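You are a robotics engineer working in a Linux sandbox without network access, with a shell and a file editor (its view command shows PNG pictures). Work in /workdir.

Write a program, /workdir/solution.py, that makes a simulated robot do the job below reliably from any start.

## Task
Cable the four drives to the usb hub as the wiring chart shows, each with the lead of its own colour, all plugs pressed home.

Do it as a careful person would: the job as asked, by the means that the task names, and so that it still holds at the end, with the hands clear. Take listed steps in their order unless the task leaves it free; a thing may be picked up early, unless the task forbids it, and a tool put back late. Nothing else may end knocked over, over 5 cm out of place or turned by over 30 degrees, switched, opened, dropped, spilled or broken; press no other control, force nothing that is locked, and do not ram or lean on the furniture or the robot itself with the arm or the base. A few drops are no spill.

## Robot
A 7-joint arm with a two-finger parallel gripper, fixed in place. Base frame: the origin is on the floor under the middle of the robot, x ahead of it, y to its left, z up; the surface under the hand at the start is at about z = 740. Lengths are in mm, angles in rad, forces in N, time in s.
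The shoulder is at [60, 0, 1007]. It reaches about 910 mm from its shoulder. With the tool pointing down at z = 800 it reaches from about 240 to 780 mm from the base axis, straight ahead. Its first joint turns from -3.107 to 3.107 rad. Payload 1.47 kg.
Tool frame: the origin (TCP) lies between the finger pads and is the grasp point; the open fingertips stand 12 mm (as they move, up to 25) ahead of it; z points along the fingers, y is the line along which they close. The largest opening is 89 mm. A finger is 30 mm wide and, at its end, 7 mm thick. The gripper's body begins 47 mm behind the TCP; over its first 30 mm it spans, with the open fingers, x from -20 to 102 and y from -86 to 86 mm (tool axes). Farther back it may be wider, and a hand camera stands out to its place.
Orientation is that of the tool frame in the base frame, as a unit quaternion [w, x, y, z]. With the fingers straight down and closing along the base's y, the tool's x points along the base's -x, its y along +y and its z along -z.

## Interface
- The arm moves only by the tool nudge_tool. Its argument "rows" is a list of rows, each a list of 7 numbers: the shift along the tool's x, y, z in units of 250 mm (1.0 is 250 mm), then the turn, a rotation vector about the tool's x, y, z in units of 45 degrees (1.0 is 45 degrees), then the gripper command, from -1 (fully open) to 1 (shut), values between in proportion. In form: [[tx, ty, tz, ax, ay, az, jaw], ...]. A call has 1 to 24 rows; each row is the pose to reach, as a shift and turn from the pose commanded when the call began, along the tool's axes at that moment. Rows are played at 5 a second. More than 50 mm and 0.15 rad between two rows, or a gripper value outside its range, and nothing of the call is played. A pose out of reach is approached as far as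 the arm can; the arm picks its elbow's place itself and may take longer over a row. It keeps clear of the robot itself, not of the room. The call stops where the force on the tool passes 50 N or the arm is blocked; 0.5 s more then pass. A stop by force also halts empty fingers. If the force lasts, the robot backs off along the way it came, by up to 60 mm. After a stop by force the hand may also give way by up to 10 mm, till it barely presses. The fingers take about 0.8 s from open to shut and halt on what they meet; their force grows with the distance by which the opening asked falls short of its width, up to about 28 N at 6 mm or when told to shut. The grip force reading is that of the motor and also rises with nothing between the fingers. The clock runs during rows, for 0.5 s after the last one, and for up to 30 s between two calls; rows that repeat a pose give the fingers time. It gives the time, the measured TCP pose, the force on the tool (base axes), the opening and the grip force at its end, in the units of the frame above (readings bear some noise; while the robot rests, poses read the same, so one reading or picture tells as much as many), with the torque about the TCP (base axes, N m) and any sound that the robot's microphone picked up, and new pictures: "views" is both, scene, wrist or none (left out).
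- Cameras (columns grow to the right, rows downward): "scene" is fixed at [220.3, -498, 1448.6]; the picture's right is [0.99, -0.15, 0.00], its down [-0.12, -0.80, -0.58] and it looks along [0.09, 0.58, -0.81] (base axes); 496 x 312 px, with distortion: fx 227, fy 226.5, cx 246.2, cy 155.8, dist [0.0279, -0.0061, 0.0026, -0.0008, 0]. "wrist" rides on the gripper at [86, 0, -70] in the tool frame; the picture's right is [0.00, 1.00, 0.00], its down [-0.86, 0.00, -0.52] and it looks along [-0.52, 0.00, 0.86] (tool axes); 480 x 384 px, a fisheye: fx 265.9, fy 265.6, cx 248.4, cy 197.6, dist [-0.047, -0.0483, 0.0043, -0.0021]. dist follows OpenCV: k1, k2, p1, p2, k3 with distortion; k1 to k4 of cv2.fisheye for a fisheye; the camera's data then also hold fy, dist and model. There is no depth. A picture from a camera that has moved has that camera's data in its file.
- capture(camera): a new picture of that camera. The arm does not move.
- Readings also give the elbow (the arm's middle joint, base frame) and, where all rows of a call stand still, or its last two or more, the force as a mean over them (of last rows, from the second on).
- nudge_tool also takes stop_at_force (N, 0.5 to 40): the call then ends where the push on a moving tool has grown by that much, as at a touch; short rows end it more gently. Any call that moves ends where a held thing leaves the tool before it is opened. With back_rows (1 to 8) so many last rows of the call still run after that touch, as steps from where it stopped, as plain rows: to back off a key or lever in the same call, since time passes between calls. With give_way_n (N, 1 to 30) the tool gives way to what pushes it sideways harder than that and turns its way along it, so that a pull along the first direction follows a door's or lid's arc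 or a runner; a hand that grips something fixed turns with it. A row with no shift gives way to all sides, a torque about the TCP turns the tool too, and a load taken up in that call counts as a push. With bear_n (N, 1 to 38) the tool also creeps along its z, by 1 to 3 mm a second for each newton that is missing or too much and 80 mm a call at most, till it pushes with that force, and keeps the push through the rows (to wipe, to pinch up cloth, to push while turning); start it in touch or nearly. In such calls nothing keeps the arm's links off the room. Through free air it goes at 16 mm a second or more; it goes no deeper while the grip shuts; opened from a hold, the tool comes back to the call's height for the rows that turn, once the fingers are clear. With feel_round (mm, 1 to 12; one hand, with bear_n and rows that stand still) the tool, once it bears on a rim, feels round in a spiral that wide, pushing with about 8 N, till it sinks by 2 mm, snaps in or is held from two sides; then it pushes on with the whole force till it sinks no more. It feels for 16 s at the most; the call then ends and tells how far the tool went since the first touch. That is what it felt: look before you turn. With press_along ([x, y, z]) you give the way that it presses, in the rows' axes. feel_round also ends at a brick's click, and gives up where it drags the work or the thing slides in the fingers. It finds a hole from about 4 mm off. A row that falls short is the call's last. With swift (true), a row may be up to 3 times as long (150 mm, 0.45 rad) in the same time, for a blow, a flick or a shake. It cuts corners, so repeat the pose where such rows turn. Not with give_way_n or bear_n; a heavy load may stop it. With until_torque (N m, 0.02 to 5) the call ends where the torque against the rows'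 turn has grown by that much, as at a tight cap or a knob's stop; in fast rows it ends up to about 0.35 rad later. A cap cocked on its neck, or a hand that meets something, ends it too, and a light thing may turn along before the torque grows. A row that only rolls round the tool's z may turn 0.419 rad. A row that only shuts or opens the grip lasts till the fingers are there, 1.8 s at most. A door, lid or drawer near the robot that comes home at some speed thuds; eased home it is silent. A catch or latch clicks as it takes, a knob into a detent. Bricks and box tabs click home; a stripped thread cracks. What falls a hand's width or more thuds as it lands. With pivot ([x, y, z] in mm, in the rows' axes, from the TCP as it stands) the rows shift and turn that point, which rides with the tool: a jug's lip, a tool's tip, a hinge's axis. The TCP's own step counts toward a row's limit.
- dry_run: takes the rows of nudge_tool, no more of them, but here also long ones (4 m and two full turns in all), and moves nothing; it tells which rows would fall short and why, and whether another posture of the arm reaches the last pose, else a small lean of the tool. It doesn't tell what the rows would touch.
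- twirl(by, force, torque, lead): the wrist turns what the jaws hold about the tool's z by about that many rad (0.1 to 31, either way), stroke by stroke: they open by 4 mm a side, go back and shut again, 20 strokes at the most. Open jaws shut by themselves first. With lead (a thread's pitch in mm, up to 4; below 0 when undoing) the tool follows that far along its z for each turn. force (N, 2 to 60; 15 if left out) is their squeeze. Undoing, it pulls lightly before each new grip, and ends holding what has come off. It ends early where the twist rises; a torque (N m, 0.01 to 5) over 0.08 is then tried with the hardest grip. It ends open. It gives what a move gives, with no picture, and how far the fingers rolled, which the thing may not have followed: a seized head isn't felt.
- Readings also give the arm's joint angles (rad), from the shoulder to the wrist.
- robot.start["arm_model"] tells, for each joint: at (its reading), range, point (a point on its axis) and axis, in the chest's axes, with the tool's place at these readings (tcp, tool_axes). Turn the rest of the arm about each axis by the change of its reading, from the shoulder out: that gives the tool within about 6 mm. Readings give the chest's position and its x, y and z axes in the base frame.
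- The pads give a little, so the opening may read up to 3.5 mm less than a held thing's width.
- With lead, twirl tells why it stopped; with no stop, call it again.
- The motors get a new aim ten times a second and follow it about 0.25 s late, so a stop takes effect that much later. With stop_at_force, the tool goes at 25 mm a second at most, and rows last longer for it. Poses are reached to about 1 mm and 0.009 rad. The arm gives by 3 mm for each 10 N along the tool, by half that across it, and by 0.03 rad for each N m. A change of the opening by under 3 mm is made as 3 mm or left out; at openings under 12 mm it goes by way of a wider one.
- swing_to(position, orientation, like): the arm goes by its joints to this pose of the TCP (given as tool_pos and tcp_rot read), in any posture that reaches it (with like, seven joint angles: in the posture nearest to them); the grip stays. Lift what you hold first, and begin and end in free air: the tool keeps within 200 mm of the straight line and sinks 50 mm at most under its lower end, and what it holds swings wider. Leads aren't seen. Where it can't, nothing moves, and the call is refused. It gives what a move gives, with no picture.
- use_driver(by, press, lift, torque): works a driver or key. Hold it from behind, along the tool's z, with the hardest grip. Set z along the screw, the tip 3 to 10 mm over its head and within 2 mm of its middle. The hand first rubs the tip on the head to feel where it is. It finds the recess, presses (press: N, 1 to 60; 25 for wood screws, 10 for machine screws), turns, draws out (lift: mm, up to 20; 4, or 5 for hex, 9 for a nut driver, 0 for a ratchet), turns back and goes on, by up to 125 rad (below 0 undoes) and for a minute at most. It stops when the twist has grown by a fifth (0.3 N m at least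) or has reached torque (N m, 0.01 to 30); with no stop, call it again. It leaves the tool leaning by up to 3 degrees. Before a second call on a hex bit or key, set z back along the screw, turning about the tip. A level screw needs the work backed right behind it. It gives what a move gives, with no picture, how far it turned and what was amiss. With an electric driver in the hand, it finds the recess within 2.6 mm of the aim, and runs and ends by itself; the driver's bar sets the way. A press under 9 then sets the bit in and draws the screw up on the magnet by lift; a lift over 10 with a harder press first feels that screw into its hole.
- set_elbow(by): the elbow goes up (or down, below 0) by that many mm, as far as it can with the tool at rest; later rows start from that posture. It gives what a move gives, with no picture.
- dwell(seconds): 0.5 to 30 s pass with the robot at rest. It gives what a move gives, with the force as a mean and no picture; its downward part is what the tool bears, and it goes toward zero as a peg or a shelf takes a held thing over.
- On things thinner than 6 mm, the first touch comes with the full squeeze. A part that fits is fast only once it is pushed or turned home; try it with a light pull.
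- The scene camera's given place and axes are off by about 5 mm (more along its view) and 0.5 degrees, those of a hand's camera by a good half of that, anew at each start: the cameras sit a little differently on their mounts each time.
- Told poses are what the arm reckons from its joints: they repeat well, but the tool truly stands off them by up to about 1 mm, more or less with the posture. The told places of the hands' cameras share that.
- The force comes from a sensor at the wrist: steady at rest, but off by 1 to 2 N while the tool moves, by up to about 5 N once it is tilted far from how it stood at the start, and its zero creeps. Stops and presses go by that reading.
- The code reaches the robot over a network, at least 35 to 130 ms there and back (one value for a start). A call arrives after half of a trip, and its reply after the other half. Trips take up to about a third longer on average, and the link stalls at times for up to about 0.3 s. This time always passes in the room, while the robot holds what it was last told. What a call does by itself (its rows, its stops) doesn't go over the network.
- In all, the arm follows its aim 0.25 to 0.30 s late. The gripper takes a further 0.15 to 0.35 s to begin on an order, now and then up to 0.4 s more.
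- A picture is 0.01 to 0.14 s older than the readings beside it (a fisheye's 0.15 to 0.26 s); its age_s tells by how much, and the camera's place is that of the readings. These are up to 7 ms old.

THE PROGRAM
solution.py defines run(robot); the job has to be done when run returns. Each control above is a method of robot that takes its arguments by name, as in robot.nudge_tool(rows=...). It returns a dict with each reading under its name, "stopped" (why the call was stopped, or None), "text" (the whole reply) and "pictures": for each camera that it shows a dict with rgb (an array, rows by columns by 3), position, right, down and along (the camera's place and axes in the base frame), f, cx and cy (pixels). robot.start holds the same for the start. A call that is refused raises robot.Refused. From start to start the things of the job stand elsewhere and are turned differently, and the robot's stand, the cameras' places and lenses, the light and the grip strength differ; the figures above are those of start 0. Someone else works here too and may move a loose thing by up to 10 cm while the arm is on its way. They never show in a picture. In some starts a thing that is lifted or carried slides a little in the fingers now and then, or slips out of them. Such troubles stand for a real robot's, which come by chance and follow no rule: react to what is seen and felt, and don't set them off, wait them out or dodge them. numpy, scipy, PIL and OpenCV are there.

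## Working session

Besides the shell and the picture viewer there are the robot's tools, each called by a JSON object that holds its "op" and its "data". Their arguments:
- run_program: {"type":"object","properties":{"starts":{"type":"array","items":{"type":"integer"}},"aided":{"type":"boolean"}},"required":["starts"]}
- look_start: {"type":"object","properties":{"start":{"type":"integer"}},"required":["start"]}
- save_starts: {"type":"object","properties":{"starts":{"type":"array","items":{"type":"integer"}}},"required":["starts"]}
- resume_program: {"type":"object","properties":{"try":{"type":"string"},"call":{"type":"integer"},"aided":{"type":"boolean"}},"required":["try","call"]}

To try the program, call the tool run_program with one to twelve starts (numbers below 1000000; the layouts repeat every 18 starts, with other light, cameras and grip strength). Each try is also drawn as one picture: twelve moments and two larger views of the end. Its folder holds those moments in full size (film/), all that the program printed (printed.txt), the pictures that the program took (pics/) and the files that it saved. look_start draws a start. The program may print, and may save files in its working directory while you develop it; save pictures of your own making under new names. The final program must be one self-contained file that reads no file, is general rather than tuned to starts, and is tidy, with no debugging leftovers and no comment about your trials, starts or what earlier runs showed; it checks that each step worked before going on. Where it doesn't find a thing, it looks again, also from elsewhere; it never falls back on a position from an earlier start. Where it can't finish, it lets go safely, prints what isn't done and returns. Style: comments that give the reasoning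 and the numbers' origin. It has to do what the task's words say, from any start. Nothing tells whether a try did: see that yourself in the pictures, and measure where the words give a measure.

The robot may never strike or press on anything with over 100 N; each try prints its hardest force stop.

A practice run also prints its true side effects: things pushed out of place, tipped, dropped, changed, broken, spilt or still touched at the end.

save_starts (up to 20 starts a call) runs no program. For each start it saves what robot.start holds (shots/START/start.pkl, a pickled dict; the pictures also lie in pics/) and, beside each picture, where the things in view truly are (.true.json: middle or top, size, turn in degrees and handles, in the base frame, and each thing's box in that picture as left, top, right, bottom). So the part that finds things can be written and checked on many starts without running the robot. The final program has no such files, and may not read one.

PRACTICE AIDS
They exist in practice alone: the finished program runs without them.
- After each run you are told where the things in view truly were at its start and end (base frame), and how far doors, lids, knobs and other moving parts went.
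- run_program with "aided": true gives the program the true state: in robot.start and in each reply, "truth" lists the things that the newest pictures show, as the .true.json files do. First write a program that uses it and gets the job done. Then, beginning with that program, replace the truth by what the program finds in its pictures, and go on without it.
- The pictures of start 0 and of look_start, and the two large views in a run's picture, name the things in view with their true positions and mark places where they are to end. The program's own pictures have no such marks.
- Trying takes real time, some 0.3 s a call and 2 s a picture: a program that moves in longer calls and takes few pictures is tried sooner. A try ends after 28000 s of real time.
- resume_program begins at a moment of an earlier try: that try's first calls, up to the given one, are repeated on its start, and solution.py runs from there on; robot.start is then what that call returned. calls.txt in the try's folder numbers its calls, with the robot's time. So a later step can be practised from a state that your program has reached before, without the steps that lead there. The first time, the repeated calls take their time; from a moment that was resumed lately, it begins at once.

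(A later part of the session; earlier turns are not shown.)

```bash
cd /workdir && cat src/e_plan.py
```

```text
# ---------------------------------------------------------------- planning

class Hold:
    """One way of holding a plug. `tool` is the hand's pose in the plug's axes. `roll` (quarter
    turns) picks the face that the hand comes from, and the fingers lean toward the tip by `lean`
    degrees. They take either the body, with their lowest corner level with its far face, or the
    neck, with that corner `depth` past the axis. The body slips at about 27 N, which some ports
    need and more; held by the neck, the plug bears on the fingers with its shoulders."""

    def __init__(self, lean, depth, camera_ahead, roll):
        self.lean, self.by_neck, self.camera_ahead, self.roll = lean, depth is not None, camera_ahead, roll
        self.width, height = (PLUG_THICK, PLUG_WIDTH) if roll % 2 else (PLUG_WIDTH, PLUG_THICK)
        self.opening = self.width + GRASP_PLAY
        along, rise = FINGER_HALF * np.cos(np.radians(lean)), FINGER_HALF * abs(np.sin(np.radians(lean)))
        self.cost = 0.01 * abs(lean - 50) + roll % 2
        if not camera_ahead:                        # it sees the plug from behind, the worse the more it leans
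            self.cost += 1 + 0.08 * max(lean, 0)
        if self.by_neck:
            def front(level_):                      # how far the fingertips reach forward up to a level
                return along * min((level_ + depth) / (rise + 1e-9) - 1, 1)

            self.width, back = NECK_WIDTH, SHELL + BODY + 1.5 + front(height / 2)
            self.contact = PLUG_LENGTH - back + front(0)
            self.cost += 0.2 * (NECK - self.contact) + (lean == 0 and camera_ahead)
        else:
            # The lowest corner is on the body, and the shell stays free to enter a port.
            back = max(SHELL + 1 + along, 28 - along) if lean >= 0 else 16 + along
            depth, self.contact = height / 2 - TIP_CLEARANCE, BODY
            self.cost += 3
        R = leaning(0, lean) if camera_ahead else leaning(np.pi, -lean)
        fingertips = np.array([-back, 0, rise - depth])
        self.tool = Pose(np.zeros(3), turn([roll * np.pi / 2, 0, 0])) @ Pose(fingertips - FINGER_TIP * R[:, 2], R)
        self.plug = self.tool.inverse()
        self.name = f"{'N' if self.by_neck else 'B'}{lean}/{depth:.0f}{'a' if camera_ahead else 'b'}{roll}"   # DBG
    def __repr__(self): return self.name   # DBG


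# Lean and depth: the deeper holds of the neck are for a plug whose cable has raised its tail.
HOLD_SHAPES = ([(lean, None) for lean in (-40, -20, 0, 15, 30, 40, 50)]
               + [(0, 3.8), (45, 3.8), (52, 3.8), (58, 3.8), (48, 8), (58, 8), (68, 8),
                  (15, 12), (22, 15), (30, 17.5), (38, 19.5), (45, 21), (60, 23.5)])
HOLDS = [hold for hold in (Hold(*shape, camera_ahead, roll) for shape in HOLD_SHAPES
                           for camera_ahead in (True, False) for roll in range(4)) if hold.contact > 3.4]
# A first plug's way down to its port: how far out, how high over the table, and its dip. The free
# plug, which hangs 300 mm lower and 100 mm farther out, lands at the second.
LAYING = ((135, 390, 0.3), (135, 280, 0.7), (90, 200, 1.0))


@dataclasses.dataclass
class Step:
    """Take `plug` in `hold` at the stand `grasp` to the stand `goal`: its port in the row `name`, or
    without one a place on the table. A lead's first plug leaves the other end lying in the direction
    `away` from its port. Without a plug, the lead is fetched by its cable."""
    cost: float
    colour: int
    plug: Pose = None
    hold: Hold = None
    grasp: Stand = None
    goal: Stand = None
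    name: str = None
    away: np.ndarray = None


def cheapest(options):
    """The stand or step of least cost; None if none is possible."""
    return min((option for option in options if option and np.isfinite(option.cost)), key=lambda option: option.cost, default=None)


def stand_off(tool, distance=55):
    """Where the hand comes from to take a plug."""
    return tool.shifted(unit(UP - 2 * tool.z) * distance)


def jaws(tool, gap):
    """The ends of the fingers and the space between them."""
    return Box((-FINGER_HALF, -gap / 2 - 7, -20), (FINGER_HALF, gap / 2 + 7, FINGER_TIP), tool)


def bend_of(plug):
    """Where the stiff cable can first be taken as bent."""
    return plug.at(PLUG_TAIL - [25, 0, 0])


def landed(port, away, table):
    """How the free plug lies when its lead arches from `port` in the direction `away`."""
    plug = plug_at(port.p + LANDING * away, heading_of(away), LANDING_DIP)
    return plug.shifted(UP * (table - lowest(plug)))


class Planner:
    """Weighs poses and ways by how near they bring the arm to what is on the bench."""

    def __init__(self, kinematics, bench):
        self.kinematics, self.bench = kinematics, bench
        self.dice = np.random.default_rng(0)

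    def _balls(self, postures, gap):
        """The hand's, wrist's and forearm's balls from the TCP, for each posture, and their radii."""
        p, R, joints, _ = self.kinematics.forward(postures)
        hand = hand_balls(gap)
        links = np.stack([joints[:, 5] + share * (joints[:, 3] - joints[:, 5]) for share in (0, 0.3, 0.6, 1)], axis=1)
        return (np.concatenate([hand[:, :3] @ R.transpose(0, 2, 1), links - p[:, None]], axis=1),
                np.r_[hand[:, 3], 60, 60, 70, 70])

    def _gaps(self, centres, radii):
        """How far balls are from solid things, from the table and from cables."""
        cables = cKDTree(np.vstack(self.bench.cables)).query(centres, distance_upper_bound=70)[0]
        return self.bench.room(centres) - radii, centres[..., 2] - self.bench.table - radii, cables - radii

    def weigh(self, poses, gap, cable_cost=0.006):
        """A Stand for each pose; its cost is infinite where the arm cannot be there."""
        if not poses:
            return []
        postures, cost = self.kinematics.postures(poses)
        offsets, radii = self._balls(postures, gap)
        solid, table, cable = self._gaps(np.array([pose.p for pose in poses])[:, None] + offsets, radii)
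        fingers = np.minimum(solid, table + 5)[:, :FINGER_BALLS].min(axis=1)    # they may touch the table
        rest = np.minimum(solid, table)[:, FINGER_BALLS:].min(axis=1)
        cost += 0.3 * np.maximum(4 - fingers, 0) + 0.1 * np.maximum(15 - rest, 0)
        cost += cable_cost * np.maximum(6 - cable[:, FINGER_BALLS:], 0).sum(axis=1)
        cost[(fingers < -0.5) | (rest < 4)] = np.inf
        return [Stand(*entry) for entry in zip(poses, postures, cost)]

    def pick(self, poses, gap, extra_costs, limit=np.inf):
        """The best Stand for one of several poses that would all serve."""
        stands = self.weigh(poses, gap, 0.03)
        for stand, extra in zip(stands, extra_costs):
            stand.cost += extra
        best = cheapest(stands)
        if not best or best.cost > limit:
            raise Trouble("a pose is out of reach")
        return best

    def beside(self, stand, pose):
        """The Stand for a pose near that of `stand`."""
        postures, _ = self.kinematics.solve(pose.p[None], pose.R[None], stand.posture[None], rounds=12)
        return Stand(pose, postures[0])

    def grasps(self, plug, colour, present=True):
        """{hold: stand} for the holds in which a plug can be taken. Unless that is its `present` place,
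        its own cable will lie otherwise than now."""
        holds = [hold for hold in HOLDS if (plug @ hold.tool).z[2] < -0.2 and abs((plug @ hold.tool).y[2]) < 0.75
                 and self.headroom(plug @ hold.tool, hold.opening, plug) > (-0.5 if hold.by_neck else -5)]
        own, cable = Box((-PLUG_LENGTH - 60, -15, -15), (5, 15, 15), plug), self.bench.cables[colour][:None if present else 0]
        strays = np.vstack([cable[own.distance(cable) > 0], self.bench.other_cables(colour)])
        near = cKDTree(cable[np.linalg.norm(cable - plug.p, axis=1) < 190])     # a push on this part tilts the plug
        found = {}
        for gap in sorted({hold.opening for hold in holds}):
            kind, balls = [hold for hold in holds if hold.opening == gap], hand_balls(gap)[FINGER_BALLS:]
            tools = [self.off_ground(plug @ hold.tool, gap, plug) for hold in kind]
            stands = self.weigh(tools + [stand_off(tool) for tool in tools], gap, 0.02)
            for hold, stand, before in zip(kind, stands, stands[len(kind):]):
                pinched = min(0.3 * np.sum(jaws(stand.pose, gap).distance(strays) < CABLE_RADIUS), 4)
                pushed = np.clip(np.max(balls[:, 3] + CABLE_RADIUS - near.query(stand.pose.at(balls[:, :3]))[0]), 0, 12)
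                raised = (stand.pose.p - (plug @ hold.tool).p)[2]
                stand.cost = max(stand.cost, before.cost) + pinched + 0.35 * pushed + 0.5 * raised
                if np.isfinite(stand.cost):
                    found[hold] = stand
        return found

    def off_ground(self, tool, gap, plug):
        """The pose, raised as far as is needed to keep the fingers off what lies under the plug."""
        return tool.shifted(UP * max(0, TIP_CLEARANCE - self.headroom(tool, gap, plug)))

    def headroom(self, tool, gap, plug):
        return jaws(tool, gap).corners()[:, 2].min() - self.bench.ground(plug.p)

    def winding(self, start, end, hold, anchor):
        """The cost of how far the cable, which runs to `anchor`, is wound round the hand once the
        plug has been carried from one stand to another."""
        sides = self.kinematics.forward(np.linspace(start.posture, end.posture, 8))[1][:, :, 1]
        backs = np.cross(sides, UP if hold.camera_ahead else -UP)
        leads = (anchor - np.linspace(start.pose.p, end.pose.p, 8)) * [1, 1, 0]
        angle = abs(np.unwrap(np.arctan2((leads * sides).sum(axis=1), (leads * backs).sum(axis=1)))[-1])
        return 0.3 * angle + 2 * max(0, angle - 1.7) ** 2

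    def seatings(self, colour, name, ways, holds):
        """Steps, so far without a grasp, that set a plug into its port in a row."""
        pairs = list(itertools.product(holds, ways))
        tools = [standing(self.bench.port(colour, name), way).shifted(-UP * SHELL) @ hold.tool for hold, way in pairs]
        return [Step(hold.cost + stand.cost, colour, hold=hold, goal=Stand(stand.pose.shifted(UP * SHELL), stand.posture), name=name)
                for (hold, _), stand in zip(pairs, self.weigh(tools, 12)) if stand.pose.z[2] < 0.05 and np.isfinite(stand.cost)]

    def next_seatings(self, colour):
        """The seatings for a lead's next plug. Those of a first plug also bear the cost of what they
        leave to do: the hand leans to one side of the bench and the free end lies on the other."""
        names = self.bench.open_ports(colour)
        seconds = [self.seatings(colour, name, (1, -1), HOLDS) for name in names]
        if len(names) == 1:
            return seconds[0]
        holds = [hold for hold in HOLDS if hold.by_neck and hold.camera_ahead and hold.lean >= 45 and not hold.roll]
        firsts = []
        for (name, later), side in itertools.product(zip(names, seconds[::-1]), (1, -1)):
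            port = self.bench.port(colour, name)
            cost, away = min(self.landings(colour, port, side), key=lambda landing: landing[0])
            second = self.insertion(later, self.grasps(landed(port, away, self.bench.table), colour, False), bend_of(standing(port)))
            DBG2('   first', COLOURS[colour], name, side, round(cost, 1), away @ self.bench.site.R, second and (round(second.cost, 1), second.hold))
            firsts += [dataclasses.replace(step, cost=step.cost + cost + (second.cost if second else 12), away=away)
                       for step in self.seatings(colour, name, [-side], holds)]
        return firsts

    def landings(self, colour, port, side):
        """(cost, direction from `port`) of places on one side for a half-plugged lead's free end.
        They lie beside the hub, where the table is clear. Straight along the row the cable is not twisted."""
        bench, others = self.bench, cKDTree(self.bench.other_cables(colour)[:, :2])
        arches = [[bench.port(c, name).p for name in bench.rows] for c in range(4) if not bench.open_ports(c)]
        for y in range(-60, 61, 30):
            skew = (y - bench.site.local(port.p)[1]) / LANDING
            away = bench.site.R @ unit([side * np.sqrt(max(1 - skew ** 2, 0.1)), skew, 0])
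            place = landed(port, away, bench.table).at(PLUG_MIDDLE)
            trail = np.linspace(port.p + 30 * away, place, 30)
            squeeze = min([np.hypot(*(trail - end).T[:2]).min() for arch in arches for end in arch], default=99)
            yield (4 * skew ** 2 + 0.08 * max(0, 90 - bench.room(place + UP * 20)) + 0.05 * max(0, 40 - others.query(place[:2])[0])
                   + 0.15 * max(0, 15 - squeeze) + 4 * sum(crossing(port.p, place, *arch) for arch in arches)), away

    def insertion(self, seatings, grasps, anchor):
        """The best Step that joins one of the grasps to one of the seatings, or None."""
        steps = [dataclasses.replace(step, cost=step.cost + grasps[step.hold].cost, grasp=grasps[step.hold])
                 for step in seatings if step.hold in grasps]
        for step in steps:
            if step.away is None:
                step.cost += self.winding(step.grasp, step.goal, step.hold, anchor)
            else:                                   # it is turned away from the robot as it is lifted; then the lead hangs free
                step.cost += 1 - (step.grasp.pose @ step.hold.plug).x @ self.bench.site.y
        return cheapest(steps)

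    def twists(self, tool, port):
        """The angles, smallest first, by which there is room to turn the hand about a port."""
        angles = [side * 0.12 * count for count in (1, 2, 3) for side in (1, -1)]
        stands = self.weigh([tool.turned(UP * angle, port.p) for angle in angles], NECK_WIDTH)
        return [0] + [angle for angle, stand in zip(angles, stands) if np.isfinite(stand.cost)]

    def halts(self, step):
        """The stands by which a plug is carried. With a first plug the lead is lifted till it hangs,
        taken round the front of the hub, and let down so that its free end falls outward. A second
        plug goes over the lead's fixed end, so that the cable is not wound round other leads."""
        site, fixed = self.bench.site, self.bench.fixed_end(step.colour)

        def halt(place, heading, dip):
            changes = list(itertools.product((0, -40, 40), (0, -0.4, 0.4), (0, -0.3, 0.3)))
            return self.pick([plug_at(place + UP * rise, heading + turned, dip + dipped) @ step.hold.tool for rise, turned, dipped in changes],
                             NECK_WIDTH, np.abs(changes) @ [0.02, 2, 1])

        if step.away is not None:
            foot = np.array([*self.bench.port(step.colour, step.name).p[:2], self.bench.table])
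            inward, x = heading_of(-step.away), site.local(step.plug.p)[0]
            sides = [np.sign(x), -np.sign(x)] if x * (step.away @ site.x) < 0 else [np.sign(x)]
            return ([halt(site.at([200 * side, 10, HANG]), heading_of(site.y), 0) for side in sides]
                    + [halt(foot + step.away * out + UP * height, inward, dip) for out, height, dip in LAYING])
        if not fixed or not step.name:
            return []
        posture = 0.6 * step.grasp.posture + 0.4 * step.goal.posture
        R = self.kinematics.forward(posture[None])[1][0]
        tail = bend_of(fixed) + UP * 150 + 60 * unit((step.plug.p - fixed.p) * [1, 1, 0])
        return [self.beside(Stand(None, posture), Pose(tail - R @ bend_of(step.hold.plug), R))]

    def brushes(self, start, end, gap):
        """Whether the hand comes near a raised cable on the straight way between two stands."""
        offsets, radii = self._balls(np.linspace(start.posture, end.posture, 12), gap)
        points = np.vstack(self.bench.cables)
        raised = cKDTree(points[points[:, 2] > self.bench.table + 20])
        return np.min(raised.query(np.linspace(start.pose.p, end.pose.p, 12)[:, None] + offsets)[0] - radii) < 20

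    def route(self, start, end, gap, hold=None, anchor=None, pull_cost=1.0):
        """Stands that lead from `start` to `end` over two corners, which are found by trying many.
        A held plug should stay within the cable's reach of `anchor`."""
        postures = np.linspace(start.posture, end.posture, 21)
        places, axes, joints, _ = self.kinematics.forward(postures)
        wrists = joints[:, 5] - places
        offsets, radii = self._balls(postures, gap)
        keep = np.r_[0:FINGER_BALLS:3, FINGER_BALLS:len(radii)]
        offsets, radii = offsets[:, keep], radii[keep]
        if hold:
            offsets = np.concatenate([offsets, hold.plug.at([[-5, 0, 0], PLUG_MIDDLE]) @ axes.transpose(0, 2, 1)], axis=1)
            radii = np.r_[radii, 8, 9]
        ends = np.array([[*start.pose.p, 0], [*end.pose.p, 20]])        # place, and index of the posture

        def costs(corners):
            knots = np.concatenate([np.broadcast_to(ends[:1], (len(corners), 1, 4)), corners,
                                    np.broadcast_to(ends[1:], (len(corners), 1, 4))], axis=1)
            legs = np.diff(knots, axis=1)
            way = (knots[:, :-1, None] + legs[:, :, None] * np.linspace(0.125, 1, 8)[:, None]).reshape(len(knots), -1, 4)
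            strides = np.repeat(np.linalg.norm(legs * [1, 1, 1, 6], axis=2), 8, axis=1) / 8
            turned = np.rint(way[..., 3]).astype(int)
            solid, table, cable = self._gaps(way[:, :, None, :3] + offsets[turned], radii)
            room = np.minimum(solid, table).min(axis=2)
            cost = 0.3 + 0.05 * np.maximum(22 - room, 0) ** 2 + 0.03 * np.maximum(15 - cable, 0).sum(axis=2)
            stretch = np.linalg.norm(way[..., :3] + wrists[turned] - self.kinematics.shoulder, axis=2)
            cost += 0.02 * (stretch - np.clip(stretch, 200, 620)) ** 2      # beyond, the elbow is folded or straight
            cost = (cost * strides).sum(axis=1) + 500 * np.maximum(6 - room.min(axis=1), 0)
            if anchor is not None:
                lead = way[..., :3] + (axes @ bend_of(hold.plug))[turned] - anchor
                swept = self._gaps(anchor + lead[:, :, None] * np.array([0.3, 0.5, 0.7, 0.9])[:, None], 0)[2]
                cost += (0.03 * np.maximum(22 - swept, 0).sum(axis=2) * strides).sum(axis=1)
                span = np.linalg.norm(lead, axis=2)
                cost += pull_cost * np.maximum(span.max(axis=1) - np.maximum(CABLE_REACH, span[:, -1]), 0) ** 2
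            return cost, room.min(axis=1)

        straight = np.linspace(*ends, 4)[1:3]
        if costs(straight[None])[0][0] < 0.3 * np.linalg.norm((ends[1] - ends[0]) * [1, 1, 1, 6]) + 5:
            return [end]
        tries = np.array([straight] + [[[*ends[0, :2], z, 0], [*ends[1, :2], z, 20]]
                                       for z in self.bench.table + np.arange(80, 360, 30)])
        for spread in (70, 50, 30, 15):
            tries = np.concatenate([tries, tries[self.dice.integers(len(tries), size=60)]
                                    + self.dice.normal(size=(60, 2, 4)) * spread * [1, 1, 0.7, 0.1]])
            tries[..., 3] = np.sort(np.clip(np.rint(tries[..., 3]), 0, 20))
            tries = tries[np.argsort(costs(tries)[0])[:6]]
        for corners, room in zip(tries, costs(tries)[1]):
            turned = corners[:, 3].astype(int)
            solved, good = self.kinematics.solve(corners[:, :3], axes[turned], postures[turned], rounds=16)
            if good.all() and room > 0:
                DBG('  route', self.bench.site.local(corners[:, :3]).round().tolist(), turned, round(room), costs(corners[None])[0].round())
                return [Stand(Pose(p, R), q) for p, R, q in zip(corners[:, :3], axes[turned], solved)] + [end]
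        raise Trouble("no free way was found for the arm")

    def resting_places(self, colour, anchor):
        """(cost, pose) of places where a plug of this lead would stay as it is laid down."""
        site, table, fixed = self.bench.site, self.bench.table, self.bench.fixed_end(colour)
        if fixed:
            port = Pose(fixed.p, site.R)
            return [(cost, landed(port, away, table)) for side in (1, -1) for cost, away in self.landings(colour, port, side)]
        others = cKDTree(self.bench.other_cables(colour)[:, :2])
        places = []
        for x, y, heading in itertools.product(range(-240, 241, 20), range(-40, 221, 20), np.radians(range(0, 360, 20))):
            if abs(x) >= 140:                       # beside the hub and the drives, where the leads lay
                plug = plug_at(site.at([x, y, PLUG_THICK / 2]), heading_of(site.x) + heading)
                reach = bend_of(plug) - anchor
                kink = abs(wrap(heading_of(plug.x) - heading_of(reach)))         # it would spring back from that
                slack = CABLE_REACH - np.linalg.norm(reach)
                if slack > 0 and kink < 1.2:
                    crowd = max(0, 40 - others.query(plug.at(PLUG_MIDDLE)[:2])[0])
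                    places.append((0.08 * crowd + kink ** 2 + 0.01 * slack, plug))
        return sorted(places, key=lambda place: place[0])[:150:3]

    def staging(self, colour, seatings, grasps, anchor):
        """The best Step that lays a plug down where it can then be taken for one of the seatings, or None."""
        holds = [hold for hold in grasps if not hold.by_neck]
        steps = []
        for cost, plug in self.resting_places(colour, anchor):
            later = self.insertion(seatings, self.grasps(plug, colour, False), anchor)
            tools = [plug @ Pose(UP * (PLUG_WIDTH - PLUG_THICK) / 2 * (hold.roll % 2), turn([-hold.roll * np.pi / 2, 0, 0]))
                     @ hold.tool for hold in holds if later]
            steps += [Step(cost + later.cost + grasps[hold].cost + stand.cost + 0.01 * abs(hold.lean)
                           + self.winding(grasps[hold], stand, hold, anchor), colour, hold=hold, grasp=grasps[hold], goal=stand)
                      for hold, stand in zip(holds, self.weigh(tools, PLUG_WIDTH + GRASP_PLAY)) if np.isfinite(stand.cost)]
        return cheapest(steps)

    def cable_pieces(self, colour, root):
        """(place, direction, length of cable from `root`) for clear, fairly level pieces of a lead."""
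        cable, places, tangents = self.bench.cables[colour], [root], [UP]
        for point in cable:
            patch = cable[np.linalg.norm(cable - point, axis=1) < 12]
            place = patch.mean(axis=0)
            if len(patch) >= 10 and np.linalg.norm(places - place, axis=1).min() > 10:
                _, spread, axes = np.linalg.svd(patch - place, full_matrices=False)
                if spread[1] < 0.5 * spread[0]:
                    places.append(place)
                    tangents.append(axes[0])
        lengths, before = shortest_path(minimum_spanning_tree(distance_matrix(places, places)), directed=False,
                                        indices=0, return_predecessors=True)
        return [(place, tangent * np.sign(tangent @ (place - places[i])), length)
                for place, tangent, length, i in zip(places, tangents, lengths, before) if abs(tangent[2]) < 0.75]

    def fetching(self, colour):
        """How to draw a lead out to the side by its cable: the stands at which the hand pinches it,
        passes over the bench, and lets go."""
        bench, site, fixed = self.bench, self.bench.site, self.bench.fixed_end(colour)
        root = fixed.at(PLUG_TAIL) if fixed else site.at([0, 90, 50])
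        ways = []
        for (place, tangent, length), side, ahead in itertools.product(self.cable_pieces(colour, root), (1, -1), (1, -1)):
            radius = min(0.8 * length, CABLE_REACH) if fixed else CABLE_REACH
            goal = root + side * radius * site.x
            R = leaning(heading_of(ahead * tangent), 0)
            pinch = self.off_ground(Pose(place + UP * (FINGER_TIP - 10), R), CABLE_GAP, Pose(place, R))
            cost = (0.05 * max(0, 210 - abs(site.local(goal)[0])) + 0.01 * np.linalg.norm(goal - place) + 2 * self.dice.random()
                    + np.sum(jaws(pinch, CABLE_GAP).distance(bench.other_cables(colour)) < CABLE_RADIUS))
            top = root + UP * radius if fixed else (place + goal) / 2 + UP * 150
            if radius > 80:
                ways.append((cost, pinch, top, Pose(goal + UP * 20, leaning(heading_of(ahead * side * site.x), 0))))
        plans = [(cost + start.cost + end.cost + 0.5 * np.abs(start.posture - end.posture).max(), start, top, end)
                 for (cost, _, top, _), start, end in zip(ways, *(self.weigh([way[k] for way in ways], CABLE_GAP) for k in (1, 3)))]
        cost, start, top, end = min(plans, key=lambda plan: plan[0], default=[np.inf] * 4)
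        if cost > 15:                               # as where another lead lies between the fingers
            raise Trouble(f"the {COLOURS[colour]} lead cannot be taken")
        halfway = (start.posture + end.posture) / 2
        DBG('FETCH', COLOURS[colour], round(cost, 1), site.local(start.pose.p), site.local(end.pose.p))
        return start, self.beside(Stand(None, halfway), Pose(top + UP * 15, self.kinematics.forward(halfway[None])[1][0])), end
```

```bash
cd /workdir && cat src/f_job.py | head -420
```

```text
# ---------------------------------------------------------------- the job

# Outlooks round the bench: the camera's place in site axes, the tool's heading and its lean.
SURVEY = [((-220, 0, 300), 90, 30), ((-160, 190, 300), 90, 15), ((0, 150, 380), 90, 15),
          ((160, 190, 300), 90, 15), ((220, 0, 300), 90, 30), ((0, -20, 380), 90, 30)]
# Where the tip is tried, in mm along and across the row, and with how many twists. A port's mouth
# catches it from 1.5 mm and 6 degrees off.
PECKS = ((0, 0, 4), (-2.2, 0, 2), (2.2, 0, 2), (0, -2, 2), (0, 2, 2), (0, 0, 6), (-4.5, 0, 0), (4.5, 0, 0))
PRESSES = ((22, 0), (32, 1.8), (42, 3.5))           # N, and how far the tip must have sunk before; ports take 11 to 39 N
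MOST_STEPS = 22                                     # about ten are needed when all goes well


class Job:
    def __init__(self, robot):
        self.robot, self.arm, self.kinematics = robot, Arm(robot), Kinematics(robot.start)
        self.mount = np.zeros(6)
        self.bench = self.planner = None
        self.tried = [collections.Counter() for _ in COLOURS]       # so that what has not helped is not chosen again and again

    # -- moving and looking

    def here(self):
        return Stand(self.arm.pose, self.arm.joints)

    def swing(self, stand, tied=False):
        """Go straight to a stand. Near a raised cable, or `tied` to a port by one, go slowly and by feel:
        the hub slides at a pull of about 10 N."""
        arm = self.arm

        def wary(goal):
            return tied or self.planner.brushes(self.here(), goal, arm.gap)

        for station in self.kinematics.stations(self.here(), stand, 0.8 if wary(stand) else np.inf):
            before, force = arm.pose, arm.force
            try:
                stopped = arm.move(station.pose, stop_at_force=7) if wary(station) else arm.swing(station.pose, station.posture)
            except Trouble:                         # with the wrist nearly straight it may find no way by the joints
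                stopped = arm.move(station.pose)
            if stopped or np.linalg.norm(arm.force) > max(11, np.linalg.norm(force) + 4):      # more than a tilt explains
                DBG('  PULL', arm.force, stopped, self.bench.site.local(arm.pose.p))
                arm.move(before, stop_at_force=10)
                raise Trouble(f"a move ended early ({stopped or 'something held the hand back'})")
            if np.linalg.norm(arm.pose.p - station.pose.p) > 25:
                raise Trouble("a pose was not reached")

    def travel(self, stand, tied=False, **carrying):
        for halt in self.planner.route(self.here(), stand, self.arm.gap, **carrying):
            self.swing(halt, tied)

    def picture(self):
        view = View(self.robot.capture(camera="wrist")["pictures"]["wrist"], self.mount)
        if self.bench and self.bench.chart:
            self.bench.shade(view, self.arm.pose, self.arm.gap)
        return view

    def look(self, place, heading, lean):
        """A picture from about `place` (site axes), with the tool's heading and lean in degrees."""
        site = self.bench.site
        ahead = heading_of(site.x) + np.radians(heading)
        eye, wanted = site.at(place), leaning(ahead, lean)
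        sight = leaning(ahead, lean - 25)[:, 2]     # about the picture's middle; it keeps pointing at the same spot
        changes = list(itertools.product((0, -50, 50), (0, -50, -100, 50, 100), (0, 50), (0, -35, 35)))
        poses = []
        for *shift, turned in changes:
            R = turn(np.cross(site.R @ shift, sight) / place[2]) @ turn(sight * np.radians(turned)) @ wanted
            poses.append(Pose(eye + site.R @ shift - R @ CAMERA_AT, R))
        return self.look_from(self.planner.pick(poses, FULL_GAP, 0.01 * np.abs(changes).sum(axis=1)))

    def look_from(self, stand):
        self.travel(stand)
        if self.arm.gap < FULL_GAP - 5:
            self.arm.grip(FULL_GAP)                 # open fingers hide least
        return self.picture()

    def look_round(self, outlooks):
        """Pictures from those of the outlooks that can be reached."""
        views = []
        for outlook in outlooks:
            try:
                views.append(self.look(*outlook))
            except Trouble as trouble:
                DBG('TROUBLE look', outlook, trouble)
                print(f"A view was left out: {trouble}.")
        if len(views) <= len(outlooks) / 2:
            raise Trouble("too few of the places to look from were reached")
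        return views

    # -- getting to know the bench

    def set_rows(self, rows):
        self.bench = Bench(rows)
        self.planner = Planner(self.kinematics, self.bench)

    def find_bench(self, aside):
        """Find the hub and the drives, calibrate the hand camera on their ports, and read the
        chart. `aside` shifts the first looks, for another try."""
        scene = View(self.robot.capture(camera="scene")["pictures"]["scene"])
        score, bank = find_bank(scene, Pose.flat([200, 0, TABLE_Z + DRIVE_SIZE[2]], 0), 650, range(-180, 0, 15))
        if score < 0.3:
            raise Trouble("the drives were not seen")
        self.set_rows({"hub": Pose(bank.at([0, -110, HUB_SIZE[2] - DRIVE_SIZE[2]]), bank.R), "bank": bank})
        overview = self.look((aside, 70, 340), 90, 20)
        _, bank = find_bank(overview, bank, 100, range(-20, 21, 4))
        _, hub = find_hub(overview, self.bench.rows["hub"], 120, range(-24, 25, 3))
        bank_score, bank = find_marks(overview, bank, PORTS, 20, range(-12, 13))
        hub_score, hub = find_marks(overview, hub, PORTS, 5, range(-3, 4))
        DBG('scores', np.round([score, bank_score, hub_score], 2).tolist())
        if min(bank_score, hub_score) < 0.35:
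            raise Trouble("the ports were not seen")
        self.set_rows({"hub": hub, "bank": bank})
        chart_views = self.look_round([((x + aside, 130, 400), 90, 55) for x in (90, 0, -90)])
        # The mount shows in views from opposite headings, from near and far, and at the picture's rim.
        views = [overview] + self.look_round([((0, 50, 270), 180, 25), ((-150, 50, 210), 180, -20),
                                              ((150, 50, 210), 0, -20), ((0, 50, 270), 0, 25)])
        rise = self.feel_hub_top() - hub.p[2]
        views.append(self.picture())
        round_views = self.look_round(SURVEY)
        self.mount, rows, miss = calibrate(views + round_views, {name: row.shifted(UP * rise) for name, row in self.bench.rows.items()})
        DBG('calibrated', self.mount, round(miss, 2), 'rise', round(rise, 1))
        if miss > 1:
            raise Trouble("the views of the ports do not agree")
        for view in chart_views:
            view.remount(self.mount)
        self.set_rows(rows)
        self.bench.note_prints(round_views)
        self.bench.read_drives(overview)
        self.bench.chart, self.bench.port_of["hub"] = read_chart(chart_views, rows["bank"])

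    def feel_hub_top(self):
        """Its height by a light touch, which is surer than the pictures' depth."""
        hub = self.bench.rows["hub"]
        self.arm.grip(PLUG_WIDTH)
        poses = [Pose(hub.at([0, -15, FINGER_TIP + 12]), leaning(heading_of(hub.x) + turned, 0)) for turned in (1.0, 1.5, 2.0)]
        self.travel(self.planner.pick(poses, PLUG_WIDTH, [0, 0, 0]))
        if not self.arm.touch(-UP * 24):
            raise Trouble("the hub's top was not felt")
        top = self.arm.pose.p[2] - FINGER_TIP
        self.arm.shift(UP * 20)
        self.arm.grip(FULL_GAP)
        return top

    def survey(self, elsewhere):
        """Look at the whole bench from all round and note where everything is now. If the free
        end of a lead that has been begun is not seen, look again from other places."""
        bench = self.bench
        first = int(np.argmin([np.linalg.norm(bench.site.at(place) - self.arm.pose.p) for place, _, _ in SURVEY]))
        views = self.look_round([(place + elsewhere * self.planner.dice.uniform(-50, 50, 3) * [1, 1, 0], *angles)
                                 for place, *angles in SURVEY[first:] + SURVEY[:first]])
        bench.update(views, self.arm.popped)
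        self.arm.popped = False
        DBG_SURVEY(self, views)
        if not elsewhere and any(len(bench.open_ports(c)) == 1 and not bench.plugs[c] for c in range(4)):
            self.survey(True)
            return
        for colour in range(4):
            if len(bench.open_ports(colour)) == 1 and bench.plugs[colour]:
                bench.plugs[colour] = [self.inspect(bench.plugs[colour][0], colour, views)]

    def inspect(self, plug, colour, views):
        """The pose of a plug that its arched cable may have tilted and rolled. Only low views from its
        sides show that well; they are taken through the open fingers, 50 degrees off the tool's axis."""
        middle, near = plug.at(PLUG_MIDDLE), []
        changes = list(itertools.product((0, -0.4, 0.4), (0, -10, -20), (0, -10, 8), (0, 40, 80)))
        for side in (1, -1):
            poses = []
            for turned, steeper, wider, farther in changes:
                heading = heading_of(plug.x) + side * np.pi / 2 + turned
                R = leaning(heading, wider - steeper - 15)
                poses.append(Pose(middle - leaning(heading, -65 - steeper)[:, 2] * (200 + farther) - R @ CAMERA_AT, R))
            try:
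                near.append(self.look_from(self.planner.pick(poses, FULL_GAP, np.abs(changes) @ [1, 0.06, 0.01, 0.01], 3)))
            except Trouble as trouble:
                DBG('TROUBLE inspect', trouble)
                print(f"A view was left out: {trouble}.")
        match = self.bench.pin_down(PlugFit(near + views, colour, middle), plug) if near else None
        DBG('  inspected', len(near), match and (round(match.overlap, 2), DBG_PLUG(match.plug, colour, 8)))
        return match.plug if match and match.overlap > 0.55 else plug

    # -- handling a plug

    def take(self, plug, colour, hold, stand):
        """Grip a plug about in the given hold. Gives its pose in the hand."""
        def tool():
            return self.planner.off_ground(plug @ hold.tool, hold.opening, plug)

        self.arm.grip(hold.opening)
        self.travel(self.planner.beside(stand, stand_off(stand.pose)))
        plug = self.sight_plug(plug, colour, True) if self.bench.resting(plug) else self.sight_twice(plug, colour)
        before = plug
        for distance in (28, 10):                   # nearer pictures tell more
            self.approach(stand_off(tool(), distance))
            plug = self.sight_plug(plug, colour)
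        if plug.x[2] < -0.1 and np.linalg.norm(plug.p - before.p) > 3:
            plug = self.sight_twice(plug, colour)   # the hand has pushed the cable, which tilts the plug
        goal = tool()
        self.approach(goal.shifted(UP * 1.5))
        if self.planner.headroom(goal, hold.opening, plug) < 2:
            # Touching the table tells just how deep the plug will sit in the fingers.
            self.arm.touch(goal.p - UP * 6 - self.arm.aim.p)
            DBG('  touched', self.arm.pose.p - goal.p)
            rise = UP * np.clip(self.planner.headroom(self.arm.pose, hold.opening, plug), -2, 2)
            goal, plug = goal.shifted(rise), plug.shifted(rise)
        self.arm.reach(goal)
        seen = self.sight_plug(plug, colour)
        pinch = PLUG_TAIL + [NECK / 2, 0, 0] if hold.by_neck else PLUG_MIDDLE
        moved = seen.at(pinch) - plug.at(pinch)
        self.arm.reach(goal.shifted(moved))
        self.arm.grip(0)
        held = self.arm.pose.inverse() @ plug.shifted(moved)
        DBG('  gripped', self.arm.gap, DBG_HELD(self.arm.pose @ held, colour))
        self.check_grip(hold)
        self.bench.cables[colour] = np.zeros((0, 3))
        return Pose(held.p * [1, 0, 1], hold.plug.R)        # the pads centre and square it

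    def approach(self, goal):
        if self.arm.move(goal, step=5, stop_at_force=6) and np.linalg.norm(self.arm.pose.p - goal.p) > 2.5:
            raise Trouble("the hand met something")

    def sight_plug(self, plug, colour, needed=False):
        """Where the plug is now. One picture shows no depth, so its height and tilt are kept. Near
        the fingers it may be hidden; unless a sight is `needed`, it is then taken to have stayed."""
        fit = PlugFit([self.picture()], colour, plug.at(PLUG_MIDDLE))
        if not needed and not fit.shows(plug):
            DBG('  hidden')
            return plug
        return self.confirmed(fit.refine(fit.nearest(plug), np.eye(3)[:2], UP), colour)

    def sight_twice(self, plug, colour):
        """The plug's place and tilt, from rolling the hand to either side."""
        middle, views = self.arm.aim, []
        for angle in (0.35, -0.35):
            self.approach(middle @ Pose(np.zeros(3), turn(UP * angle)))
            views.append(self.picture())
        self.approach(middle)
        fit, ground = PlugFit(views, colour, plug.at(PLUG_MIDDLE)), self.bench.ground(plug.p) if self.bench.resting(plug) else None
        return self.confirmed(fit.refine(fit.nearest(plug), np.eye(3), [plug.y, plug.z], ground), colour)

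    @staticmethod
    def confirmed(match, colour):
        DBG('  close', round(match.overlap, 2), DBG_PLUG(match.plug, colour))
        if match.overlap < 0.55:
            raise Trouble(f"the {COLOURS[colour]} plug was not where it had been seen")
        return match.plug

    def holds(self, hold):
        return abs(self.arm.gap - hold.width) < 1.2

    def check_grip(self, hold):
        if not self.holds(hold):
            raise Trouble(f"the fingers are {self.arm.gap:.0f} mm apart, not {hold.width:.0f} mm as on a plug")

    def lift(self, height):
        if self.arm.shift(unit(2 * UP - self.arm.pose.z) * height, step=4, stop_at_force=6):
            raise Trouble("the lead could not be lifted")

    def carry(self, step, halts, goal):
        """Lift the held plug and take it by the halts to the stand `goal`."""
        tied, anchor = bool(self.bench.fixed_end(step.colour)), self.anchor(step.plug, step.colour)
        self.lift(30)
        for stand in [*halts, goal]:
            if step.away is not None:               # the lead hangs, and at last lies where it was let down
                port = self.bench.port(step.colour, step.name)
                anchor = bend_of(landed(port, step.away, self.bench.table)) if np.linalg.norm(stand.pose.p - step.goal.pose.p) < 50 else None
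            self.travel(stand, tied, hold=step.hold, anchor=anchor, pull_cost=1.0 if tied else 0.1)
            if self.arm.gap < CABLE_RADIUS:
                raise Trouble(f"the {COLOURS[step.colour]} lead slipped out of the fingers")
            DBG_CARRY(self, step)

    def lay_down(self, step, halts, stand):
        self.carry(step, halts, self.planner.beside(stand, stand.pose.shifted(UP * 25)))
        self.arm.touch(-UP * 27, step=3)
        self.arm.shift(UP * 1.5)

    def fetch(self, colour):
        """Draw a lead out to the side by its cable, for a plug that is hidden or cannot be taken."""
        pinch, top, end = self.planner.fetching(colour)
        self.arm.grip(CABLE_GAP)
        self.travel(self.planner.beside(pinch, stand_off(pinch.pose)))
        self.approach(pinch.pose.shifted(UP * 4))
        self.arm.touch(pinch.pose.p - self.arm.aim.p)
        self.arm.grip(0)
        if self.arm.gap < CABLE_RADIUS:
            raise Trouble(f"the {COLOURS[colour]} cable was missed")
        self.swing(top, True)
        self.swing(end, True)

    def insert(self, step, halts, held):
        """Set the held plug into its port and press it till it snaps home."""
        port = self.bench.port(step.colour, step.name)
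        tool = step.goal.pose @ step.hold.plug @ held.inverse()
        self.carry(step, halts, self.planner.beside(step.goal, tool.shifted(UP * HOVER)))
        twists = self.planner.twists(tool.shifted(-UP * SHELL), port)
        for along, across, twisting in PECKS:
            # A tip that is off along the row is so in part because the plug is tilted in the fingers.
            aim = tool.turned(-port.y * along / 80, port.p).shifted(port.R @ [along, across, 0])
            DBG('  peck', along, across, twisting)
            if self.peck(step.hold, port, aim, twists[:1 + twisting]):
                self.bench.seated.add((step.colour, step.name))
                return
            DBG('     ', DBG_HELD(standing(port), step.colour))
        raise Trouble(f"the {COLOURS[step.colour]} plug did not go home")

    def peck(self, hold, port, aim, twists):
        """One try at a port, on whose mouth the tip should stand with the hand at `aim`. The plug may
        sit rolled in the fingers, so it is twisted on the mouth till it sinks. Gives whether it went
        home; if not, it is lifted again."""
        arm = self.arm
        arm.snapped = False
        arm.move(aim.shifted(UP * 6), step=4, stop_at_force=4)
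        arm.reach(Pose([*aim.p[:2], max(aim.p[2] + 6, arm.pose.p[2] + 1)], aim.R))
        self.check_grip(hold)
        free = arm.force
        arm.touch(aim.p - UP * 10 - arm.pose.p)
        touched = arm.pose
        DBG('    touch', (touched.p - aim.p) @ port.R, 'free', free)

        def sunk():
            return touched.p[2] - arm.pose.p[2]

        def press(force):
            straight = arm.push(force, free, touched.p)
            DBG('    ', force, 'sink', round(sunk(), 1), (arm.force - free) @ port.R, arm.gap, arm.snapped)
            return straight

        least = 0.8                                 # a tip on the rim does not sink so far, and is pressed no harder
        for twist in np.diff(twists, prepend=0):
            if twist:
                DBG('    twist', round(twist, 2))
                arm.move(arm.aim.turned(UP * twist, port.p))
                touched, least = touched.turned(UP * twist, port.p), max(least, 1.3)
            if not press(12):
                break
            if sunk() > least:
                straight = all(press(force) for force, depth in PRESSES if sunk() > depth and not arm.snapped)
                if arm.snapped or not straight:
                    break
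                least = sunk() + 0.5
                arm.ease()
        arm.ease()
        if arm.snapped:
            return True
        if not arm.shift(UP * (aim.p[2] + 6 - arm.pose.p[2]), step=1.5, stop_at_force=4) or sunk() < 3:
            return False
        # It withstands a light pull, so it is in the port. Unheard, it is home if it is all the way in.
        touched = Pose([*arm.pose.p[:2], touched.p[2]], touched.R)
        home = press(42) and sunk() > SHELL - 2
        arm.ease()
        return arm.snapped or home

    def let_go(self):
        """Open a little, back out the way the hand points, and rise over the cables. Where one of
        them holds the hand down, give it slack and slide out from under it."""
        arm = self.arm
        if arm.gap < PLUG_WIDTH + 4:
            arm.grip(PLUG_WIDTH + 6)
        height = self.bench.table + CABLE_TOP + FINGER_TIP
        if arm.pose.p[2] > height - 30:
            return
        arm.shift(-arm.pose.z * 70, step=5, stop_at_force=6)
        low, ahead = arm.pose, unit(np.cross(arm.pose.y, UP))
        for aside in (0 * UP, ahead, -ahead, low.y, -low.y):
            arm.move(low.shifted(60 * aside), step=5, stop_at_force=6)
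            if not arm.shift(UP * max(height - arm.pose.p[2], 1), step=8, stop_at_force=6):
                return
            DBG('  withdrawn: held down', arm.force, self.bench.site.local(arm.pose.p))
            arm.shift(UP * (low.p[2] - arm.pose.p[2]), step=8, stop_at_force=10)

    # -- choosing what to do

    def anchor(self, plug, colour):
        """Where the lead's other end is."""
        others = [other for other in [self.bench.fixed_end(colour), *self.bench.plugs[colour]] if other and other is not plug]
        return bend_of(others[0]) if others else bend_of(plug) - plug.x * CABLE_REACH

    def step_for(self, colour, bound):
        """The best next step for a lead. Laying a plug down elsewhere first is slow to plan, so that
        is only looked into where it might cost less than `bound` and the other steps."""
        bench, planner, tried = self.bench, self.planner, self.tried[colour]
        begun = bool(bench.fixed_end(colour))
        bias = -10 * begun + 1.5 * tried["any"]     # finish a lead before the next one lands on it
        best = Step(bias + (14 if begun else 25) + 3 * tried["fetch"], colour)
        seatings = planner.next_seatings(colour) if bench.plugs[colour] else []
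        plugs = [(plug, planner.grasps(plug, colour)) for plug in bench.plugs[colour][:2 - begun]]
        for _, grasps in plugs:
            for hold, grasp in grasps.items():
                grasp.cost += 1.5 * tried[hold]
        for staged, (plug, grasps) in itertools.product((False, True), plugs):
            extra = bias + staged * (3 + 3 * begun + 2 * tried["stage"])
            if grasps and extra + cheapest(grasps.values()).cost + 2 * staged < min(bound, best.cost):
                anchor = self.anchor(plug, colour)
                step = planner.staging(colour, seatings, grasps, anchor) if staged else planner.insertion(seatings, grasps, anchor)
                DBG2('  option', COLOURS[colour], staged, bench.site.local(plug.p).round(), step and (round(step.cost + extra, 1), step.hold, step.name))
                if step and step.cost + extra < best.cost:
                    best = dataclasses.replace(step, cost=step.cost + extra, plug=plug)
        return best

    def choose(self):
        best = None
        for colour in sorted(range(4), key=lambda c: len(self.bench.open_ports(c))):
            if self.bench.open_ports(colour) and (not best or best.cost > 0):
                best = cheapest([best, self.step_for(colour, best.cost if best else np.inf)])
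        return best

    def advance(self):
        step = self.choose()
        colour, tried = step.colour, self.tried[step.colour]
        tried.update(["any", step.hold, step.name or ("stage" if step.plug else "fetch")])
        if not step.plug:
            DBG('DO', COLOURS[colour], 'Fetch - fetch way 0')
            self.fetch(colour)
            return
        DBG('DO', COLOURS[colour], step.name or 'Stage', step.hold, 'direct', round(step.cost, 1), 'way', round((step.goal.pose @ step.hold.plug).z @ self.bench.site.x))
        halts = self.planner.halts(step)
        held = self.take(step.plug, colour, step.hold, step.grasp)
        try:
            if step.name:
                self.insert(step, halts, held)
                tried.clear()
            else:
                self.lay_down(step, halts, step.goal)
```

```bash
cd /workdir && sed -n 420,470p src/f_job.py && cat src/d_arm.py
```

```text
                self.lay_down(step, halts, step.goal)
                tried["any"] -= 1
        except Trouble:
            if self.arm.gap > CABLE_RADIUS:         # the lead is still in the fingers: put it back the way it came
                passed = np.argmin([np.linalg.norm(stand.pose.p - self.arm.pose.p) for stand in [step.grasp, *halts, step.goal]])
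                self.lay_down(step, halts[:passed][::-1], step.grasp)
            raise

    def get_ready(self):
        for aside in (0, -60, 60, 0):
            try:
                return self.find_bench(aside)
            except Trouble as trouble:
                DBG('TROUBLE', trouble)
                print(f"Looking again: {trouble}.")
                if self.bench:
                    self.let_go()
                self.bench = None
        return None

    def work(self):
        self.get_ready()
        if not self.bench:
            print("Not done: the hub, the drives and the chart were not found, so nothing was plugged in.")
            return
        worked = True
        for steps_left in range(MOST_STEPS, -1, -1):
            try:
                self.survey(elsewhere=not worked)
                if len(self.bench.seated) == 8 or not steps_left:
                    break
                self.advance()
                worked = True
            except Trouble as trouble:
                DBG('TROUBLE', trouble, trouble.__context__ or '')
                DBG_SHOT()
                print(f"Trying again: {trouble}.")
                worked = False
            self.let_go()
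        self.let_go()
        missing = [f"{COLOURS[colour]} lead to the {name}" for colour in range(4) for name in self.bench.open_ports(colour)]
        print(f"Not done: {', '.join(missing)}." if missing else "All eight plugs are home.")


def run(robot):
    Job(robot).work()
# ---------------------------------------------------------------- the arm

class Stand:
    """A pose of the hand, with the arm's posture for it and how risky it is."""

    def __init__(self, pose, posture, cost=0.0):
        self.pose, self.posture, self.cost = pose, posture, cost


class Kinematics:
    """The told arm model, for many postures at once. It chooses postures and foresees the way
    between them; the robot's own, finer model then meets the poses."""

    def __init__(self, start):
        model = start["arm_model"]
        chest = Pose(start["chest position"], np.transpose(start["chest axes"]))
        self.rest, self.range = np.array(model["at"]), np.array(model["range"])
        self.points, self.axes = chest.at(model["point"]), unit(model["axis"]) @ chest.R.T
        self.tool = chest @ Pose(model["tcp"], np.transpose(model["tool_axes"]))
        self.shoulder = self.points[0]
        self.crosses = [np.cross(np.eye(3), axis) for axis in self.axes]

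    def forward(self, q):
        """TCP, tool axes, joint points and joint axes for each row of joint angles."""
        R, shift = np.tile(np.eye(3), (len(q), 1, 1)), np.zeros((len(q), 3))
        points, axes = [], []
        for point, axis, cross, angle in zip(self.points, self.axes, self.crosses, (q - self.rest).T):
            points.append(R @ point + shift)
            axes.append(R @ axis)
            angle = angle[:, None, None]
            R = R @ (np.eye(3) + np.sin(angle) * cross + (1 - np.cos(angle)) * (cross @ cross))
            shift = points[-1] - R @ point
        return R @ self.tool.p + shift, R @ self.tool.R, np.stack(points, 1), np.stack(axes, 1)

    def solve(self, p, R, q, rounds=45):
        """Damped least squares from q. The spare joint keeps the elbow up, the wrist unflipped
        and all joints off their ends. Gives the postures and whether each is good."""
        q = np.array(q, float)
        for i in range(rounds):
            now_p, now_R, points, axes = self.forward(q)
            error = np.hstack([(p - now_p) / 300, Rotation.from_matrix(R @ now_R.transpose(0, 2, 1)).as_rotvec()])
            Jt = np.concatenate([np.cross(axes, now_p[:, None] - points) / 300, axes], axis=2)
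            J = Jt.transpose(0, 2, 1)
            wish = 0.8 * (np.clip(q, self.range[:, 0] + 0.45, self.range[:, 1] - 0.45) - q)
            wish = (wish - q * [0, 0, 0.12, 0, 0.08, 0, 0]) * (i < rounds - 8)
            rest = error[..., None] - J @ wish[..., None]
            step = wish + (Jt @ np.linalg.solve(J @ Jt + 2e-3 * np.eye(6), rest))[..., 0]
            q += step * np.minimum(1, 0.35 / (np.abs(step).max(axis=1, keepdims=True) + 1e-9))
        inside = ((q > self.range[:, 0] + 0.15) & (q < self.range[:, 1] - 0.15)).all(axis=1)
        # The elbow must be neither stretched nor folded up.
        return q, inside & (np.linalg.norm(error, axis=1) < 0.005) & (q[:, 3] > 0.75) & (q[:, 3] < 2.95)

    def postures(self, poses):
        """The best posture for each pose and how awkward it is (inf where there is none)."""
        p, R = np.array([pose.p for pose in poses]), np.array([pose.R for pose in poses])
        bearing = np.arctan2(*(p - self.shoulder).T[1::-1])
        roll = wrap(bearing - np.arctan2(R[:, 0, 1], -R[:, 1, 1]))
        seeds = np.tile([0, 0.1, 0, 2.0, 0, 0.9, 0], (len(p), 1))
        seeds[:, 0], seeds[:, 6] = bearing, roll
        # With the camera toward the robot the last joint is near one end or the other: try both.
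        twice = np.flatnonzero(np.abs(roll) > 2.4)
        other = seeds[twice]
        other[:, 6] -= 2 * np.pi * np.sign(other[:, 6])
        which = np.r_[np.arange(len(p)), twice]
        q, good = self.solve(p[which], R[which], np.vstack([seeds, other]))
        tight = np.abs(np.clip(q, self.range[:, 0] + 0.45, self.range[:, 1] - 0.45) - q).sum(axis=1)
        elbow = np.abs(np.clip(q[:, 3], 1.2, 2.5) - q[:, 3])
        cost = np.where(good, 0.5 * q[:, 2] ** 2 + 0.3 * q[:, 4] ** 2 + 4 * tight + 3 * elbow, np.inf)
        for k, i in enumerate(twice, len(p)):
            if cost[k] < cost[i]:
                q[i], cost[i] = q[k], cost[k]
        return q[:len(p)], cost[:len(p)]

    def stations(self, start, end, stride, depth=3):
        """Stands after `start` up to `end`, so close together that going by the joints keeps the TCP
        within 12 mm of the straight line, and that no joint turns by more than `stride` at a time."""
        between, middle = (start.posture + end.posture)[None] / 2, (start.pose.p + end.pose.p) / 2
        p, R, _, _ = self.forward(between)
        if depth == 0 or np.linalg.norm((p[0] - middle) * [1, 1, 1.5]) < 12 and np.abs(end.posture - start.posture).max() < stride:
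            return [end]
        q, good = self.solve(middle[None], R, between, rounds=8)
        if not good[0]:
            return [end]
        halt = Stand(Pose(middle, R[0]), q[0])
        return self.stations(start, halt, stride, depth - 1) + self.stations(halt, end, stride, depth - 1)


class Arm:
    """The robot's controls in base-frame terms, with its newest readings. Rows count from the
    pose last commanded, `aim`, which under load lies well beyond the measured `pose`."""

    def __init__(self, robot):
        self.robot = robot
        self.jaw = -1.0
        self.snapped = self.popped = False          # a plug was heard to go home, to come out
        self._read(robot.start, None)

    def _read(self, reply, aim):
        w, *xyz = reply["tcp_rot"]
        self.pose = Pose(reply["tool_pos"], Rotation.from_quat([*xyz, w]).as_matrix())
        self.aim = self.pose if aim is None or reply["stopped"] else aim
        self.joints = np.array(reply["joint angles"])
        self.force = np.array(reply["force"])
        self.gap = reply["finger_gap"]
        heard = str(reply.get("heard"))
        self.snapped |= "snap" in heard or "click" in heard
        self.popped |= "pop" in heard
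        return reply["stopped"]

    def _call(self, control, aim, **arguments):
        try:
            return self._read(control(**arguments), aim)
        except self.robot.Refused as refusal:
            raise Trouble(f"the robot refused a move: {refusal}") from None

    def follow(self, poses, **options):
        """One row for each pose; gives why the call was stopped, or None."""
        steps = [self.aim.inverse() @ pose for pose in poses]
        rows = [np.r_[step.p / 250, Rotation.from_matrix(step.R).as_rotvec() / (np.pi / 4), self.jaw].tolist()
                for step in steps]
        return self._call(self.robot.nudge_tool, poses[-1], rows=rows, **options)

    def move(self, goal, step=20.0, **options):
        """A straight move in rows of `step` mm."""
        shift, twist = goal.p - self.aim.p, Rotation.from_matrix(goal.R @ self.aim.R.T).as_rotvec()
        count = int(np.clip(np.ceil(max(np.linalg.norm(shift) / step, np.linalg.norm(twist) / 0.11)), 1, 24))
        return self.follow([Pose(self.aim.p + share * shift, turn(share * twist) @ self.aim.R)
                            for share in np.arange(1, count + 1) / count], **options)

    def shift(self, by, step=20.0, **options):
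        return self.move(self.aim.shifted(by), step, **options)

    def reach(self, goal):
        """A short move, with a correction where the joints' friction leaves the tool off the goal."""
        self.move(goal, step=8)
        for _ in range(2):
            if np.linalg.norm(self.pose.p - goal.p) > 0.5:
                self.shift(0.5 * (goal.p - self.pose.p))

    def touch(self, by, step=1.2):
        """Creep till something is felt; gives whether it was."""
        return bool(self.shift(by, step, stop_at_force=2))

    def push(self, force, free, line):
        """Push down in steps, up to `force` over the reading `free`, till a snap is heard. The arm
        gives sideways too, so each step steers the tool back under the point `line`. Gives whether
        the push stayed straight: a plug that buckles thrusts sideways and pries the fingers open."""
        gap = self.gap
        for _ in range(14):
            load = self.force - free
            missing = force - load[2]
            if np.hypot(*load[:2]) > 4 + 0.1 * load[2] or abs(self.gap - gap) > 0.8 or (line - self.pose.p)[2] > SHELL + 4:
                return False
            if self.snapped or missing < 1.5:
                return True
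            if self.shift([*np.clip(0.6 * (line - self.pose.p)[:2], -1, 1), -min(4, GIVE * missing)], step=1.5):
                return False
        return True

    def ease(self):
        """Stop pushing."""
        self.move(self.pose, step=8)

    def swing(self, goal, posture):
        x, y, z, w = Rotation.from_matrix(goal.R).as_quat().tolist()
        return self._call(self.robot.swing_to, goal, position=goal.p.tolist(), orientation=[w, x, y, z], like=posture.tolist())

    def grip(self, gap):
        self.jaw = float(np.clip(1 - 2 * gap / FULL_GAP, -1, 1))
        return self.follow([self.aim] * 2)
```

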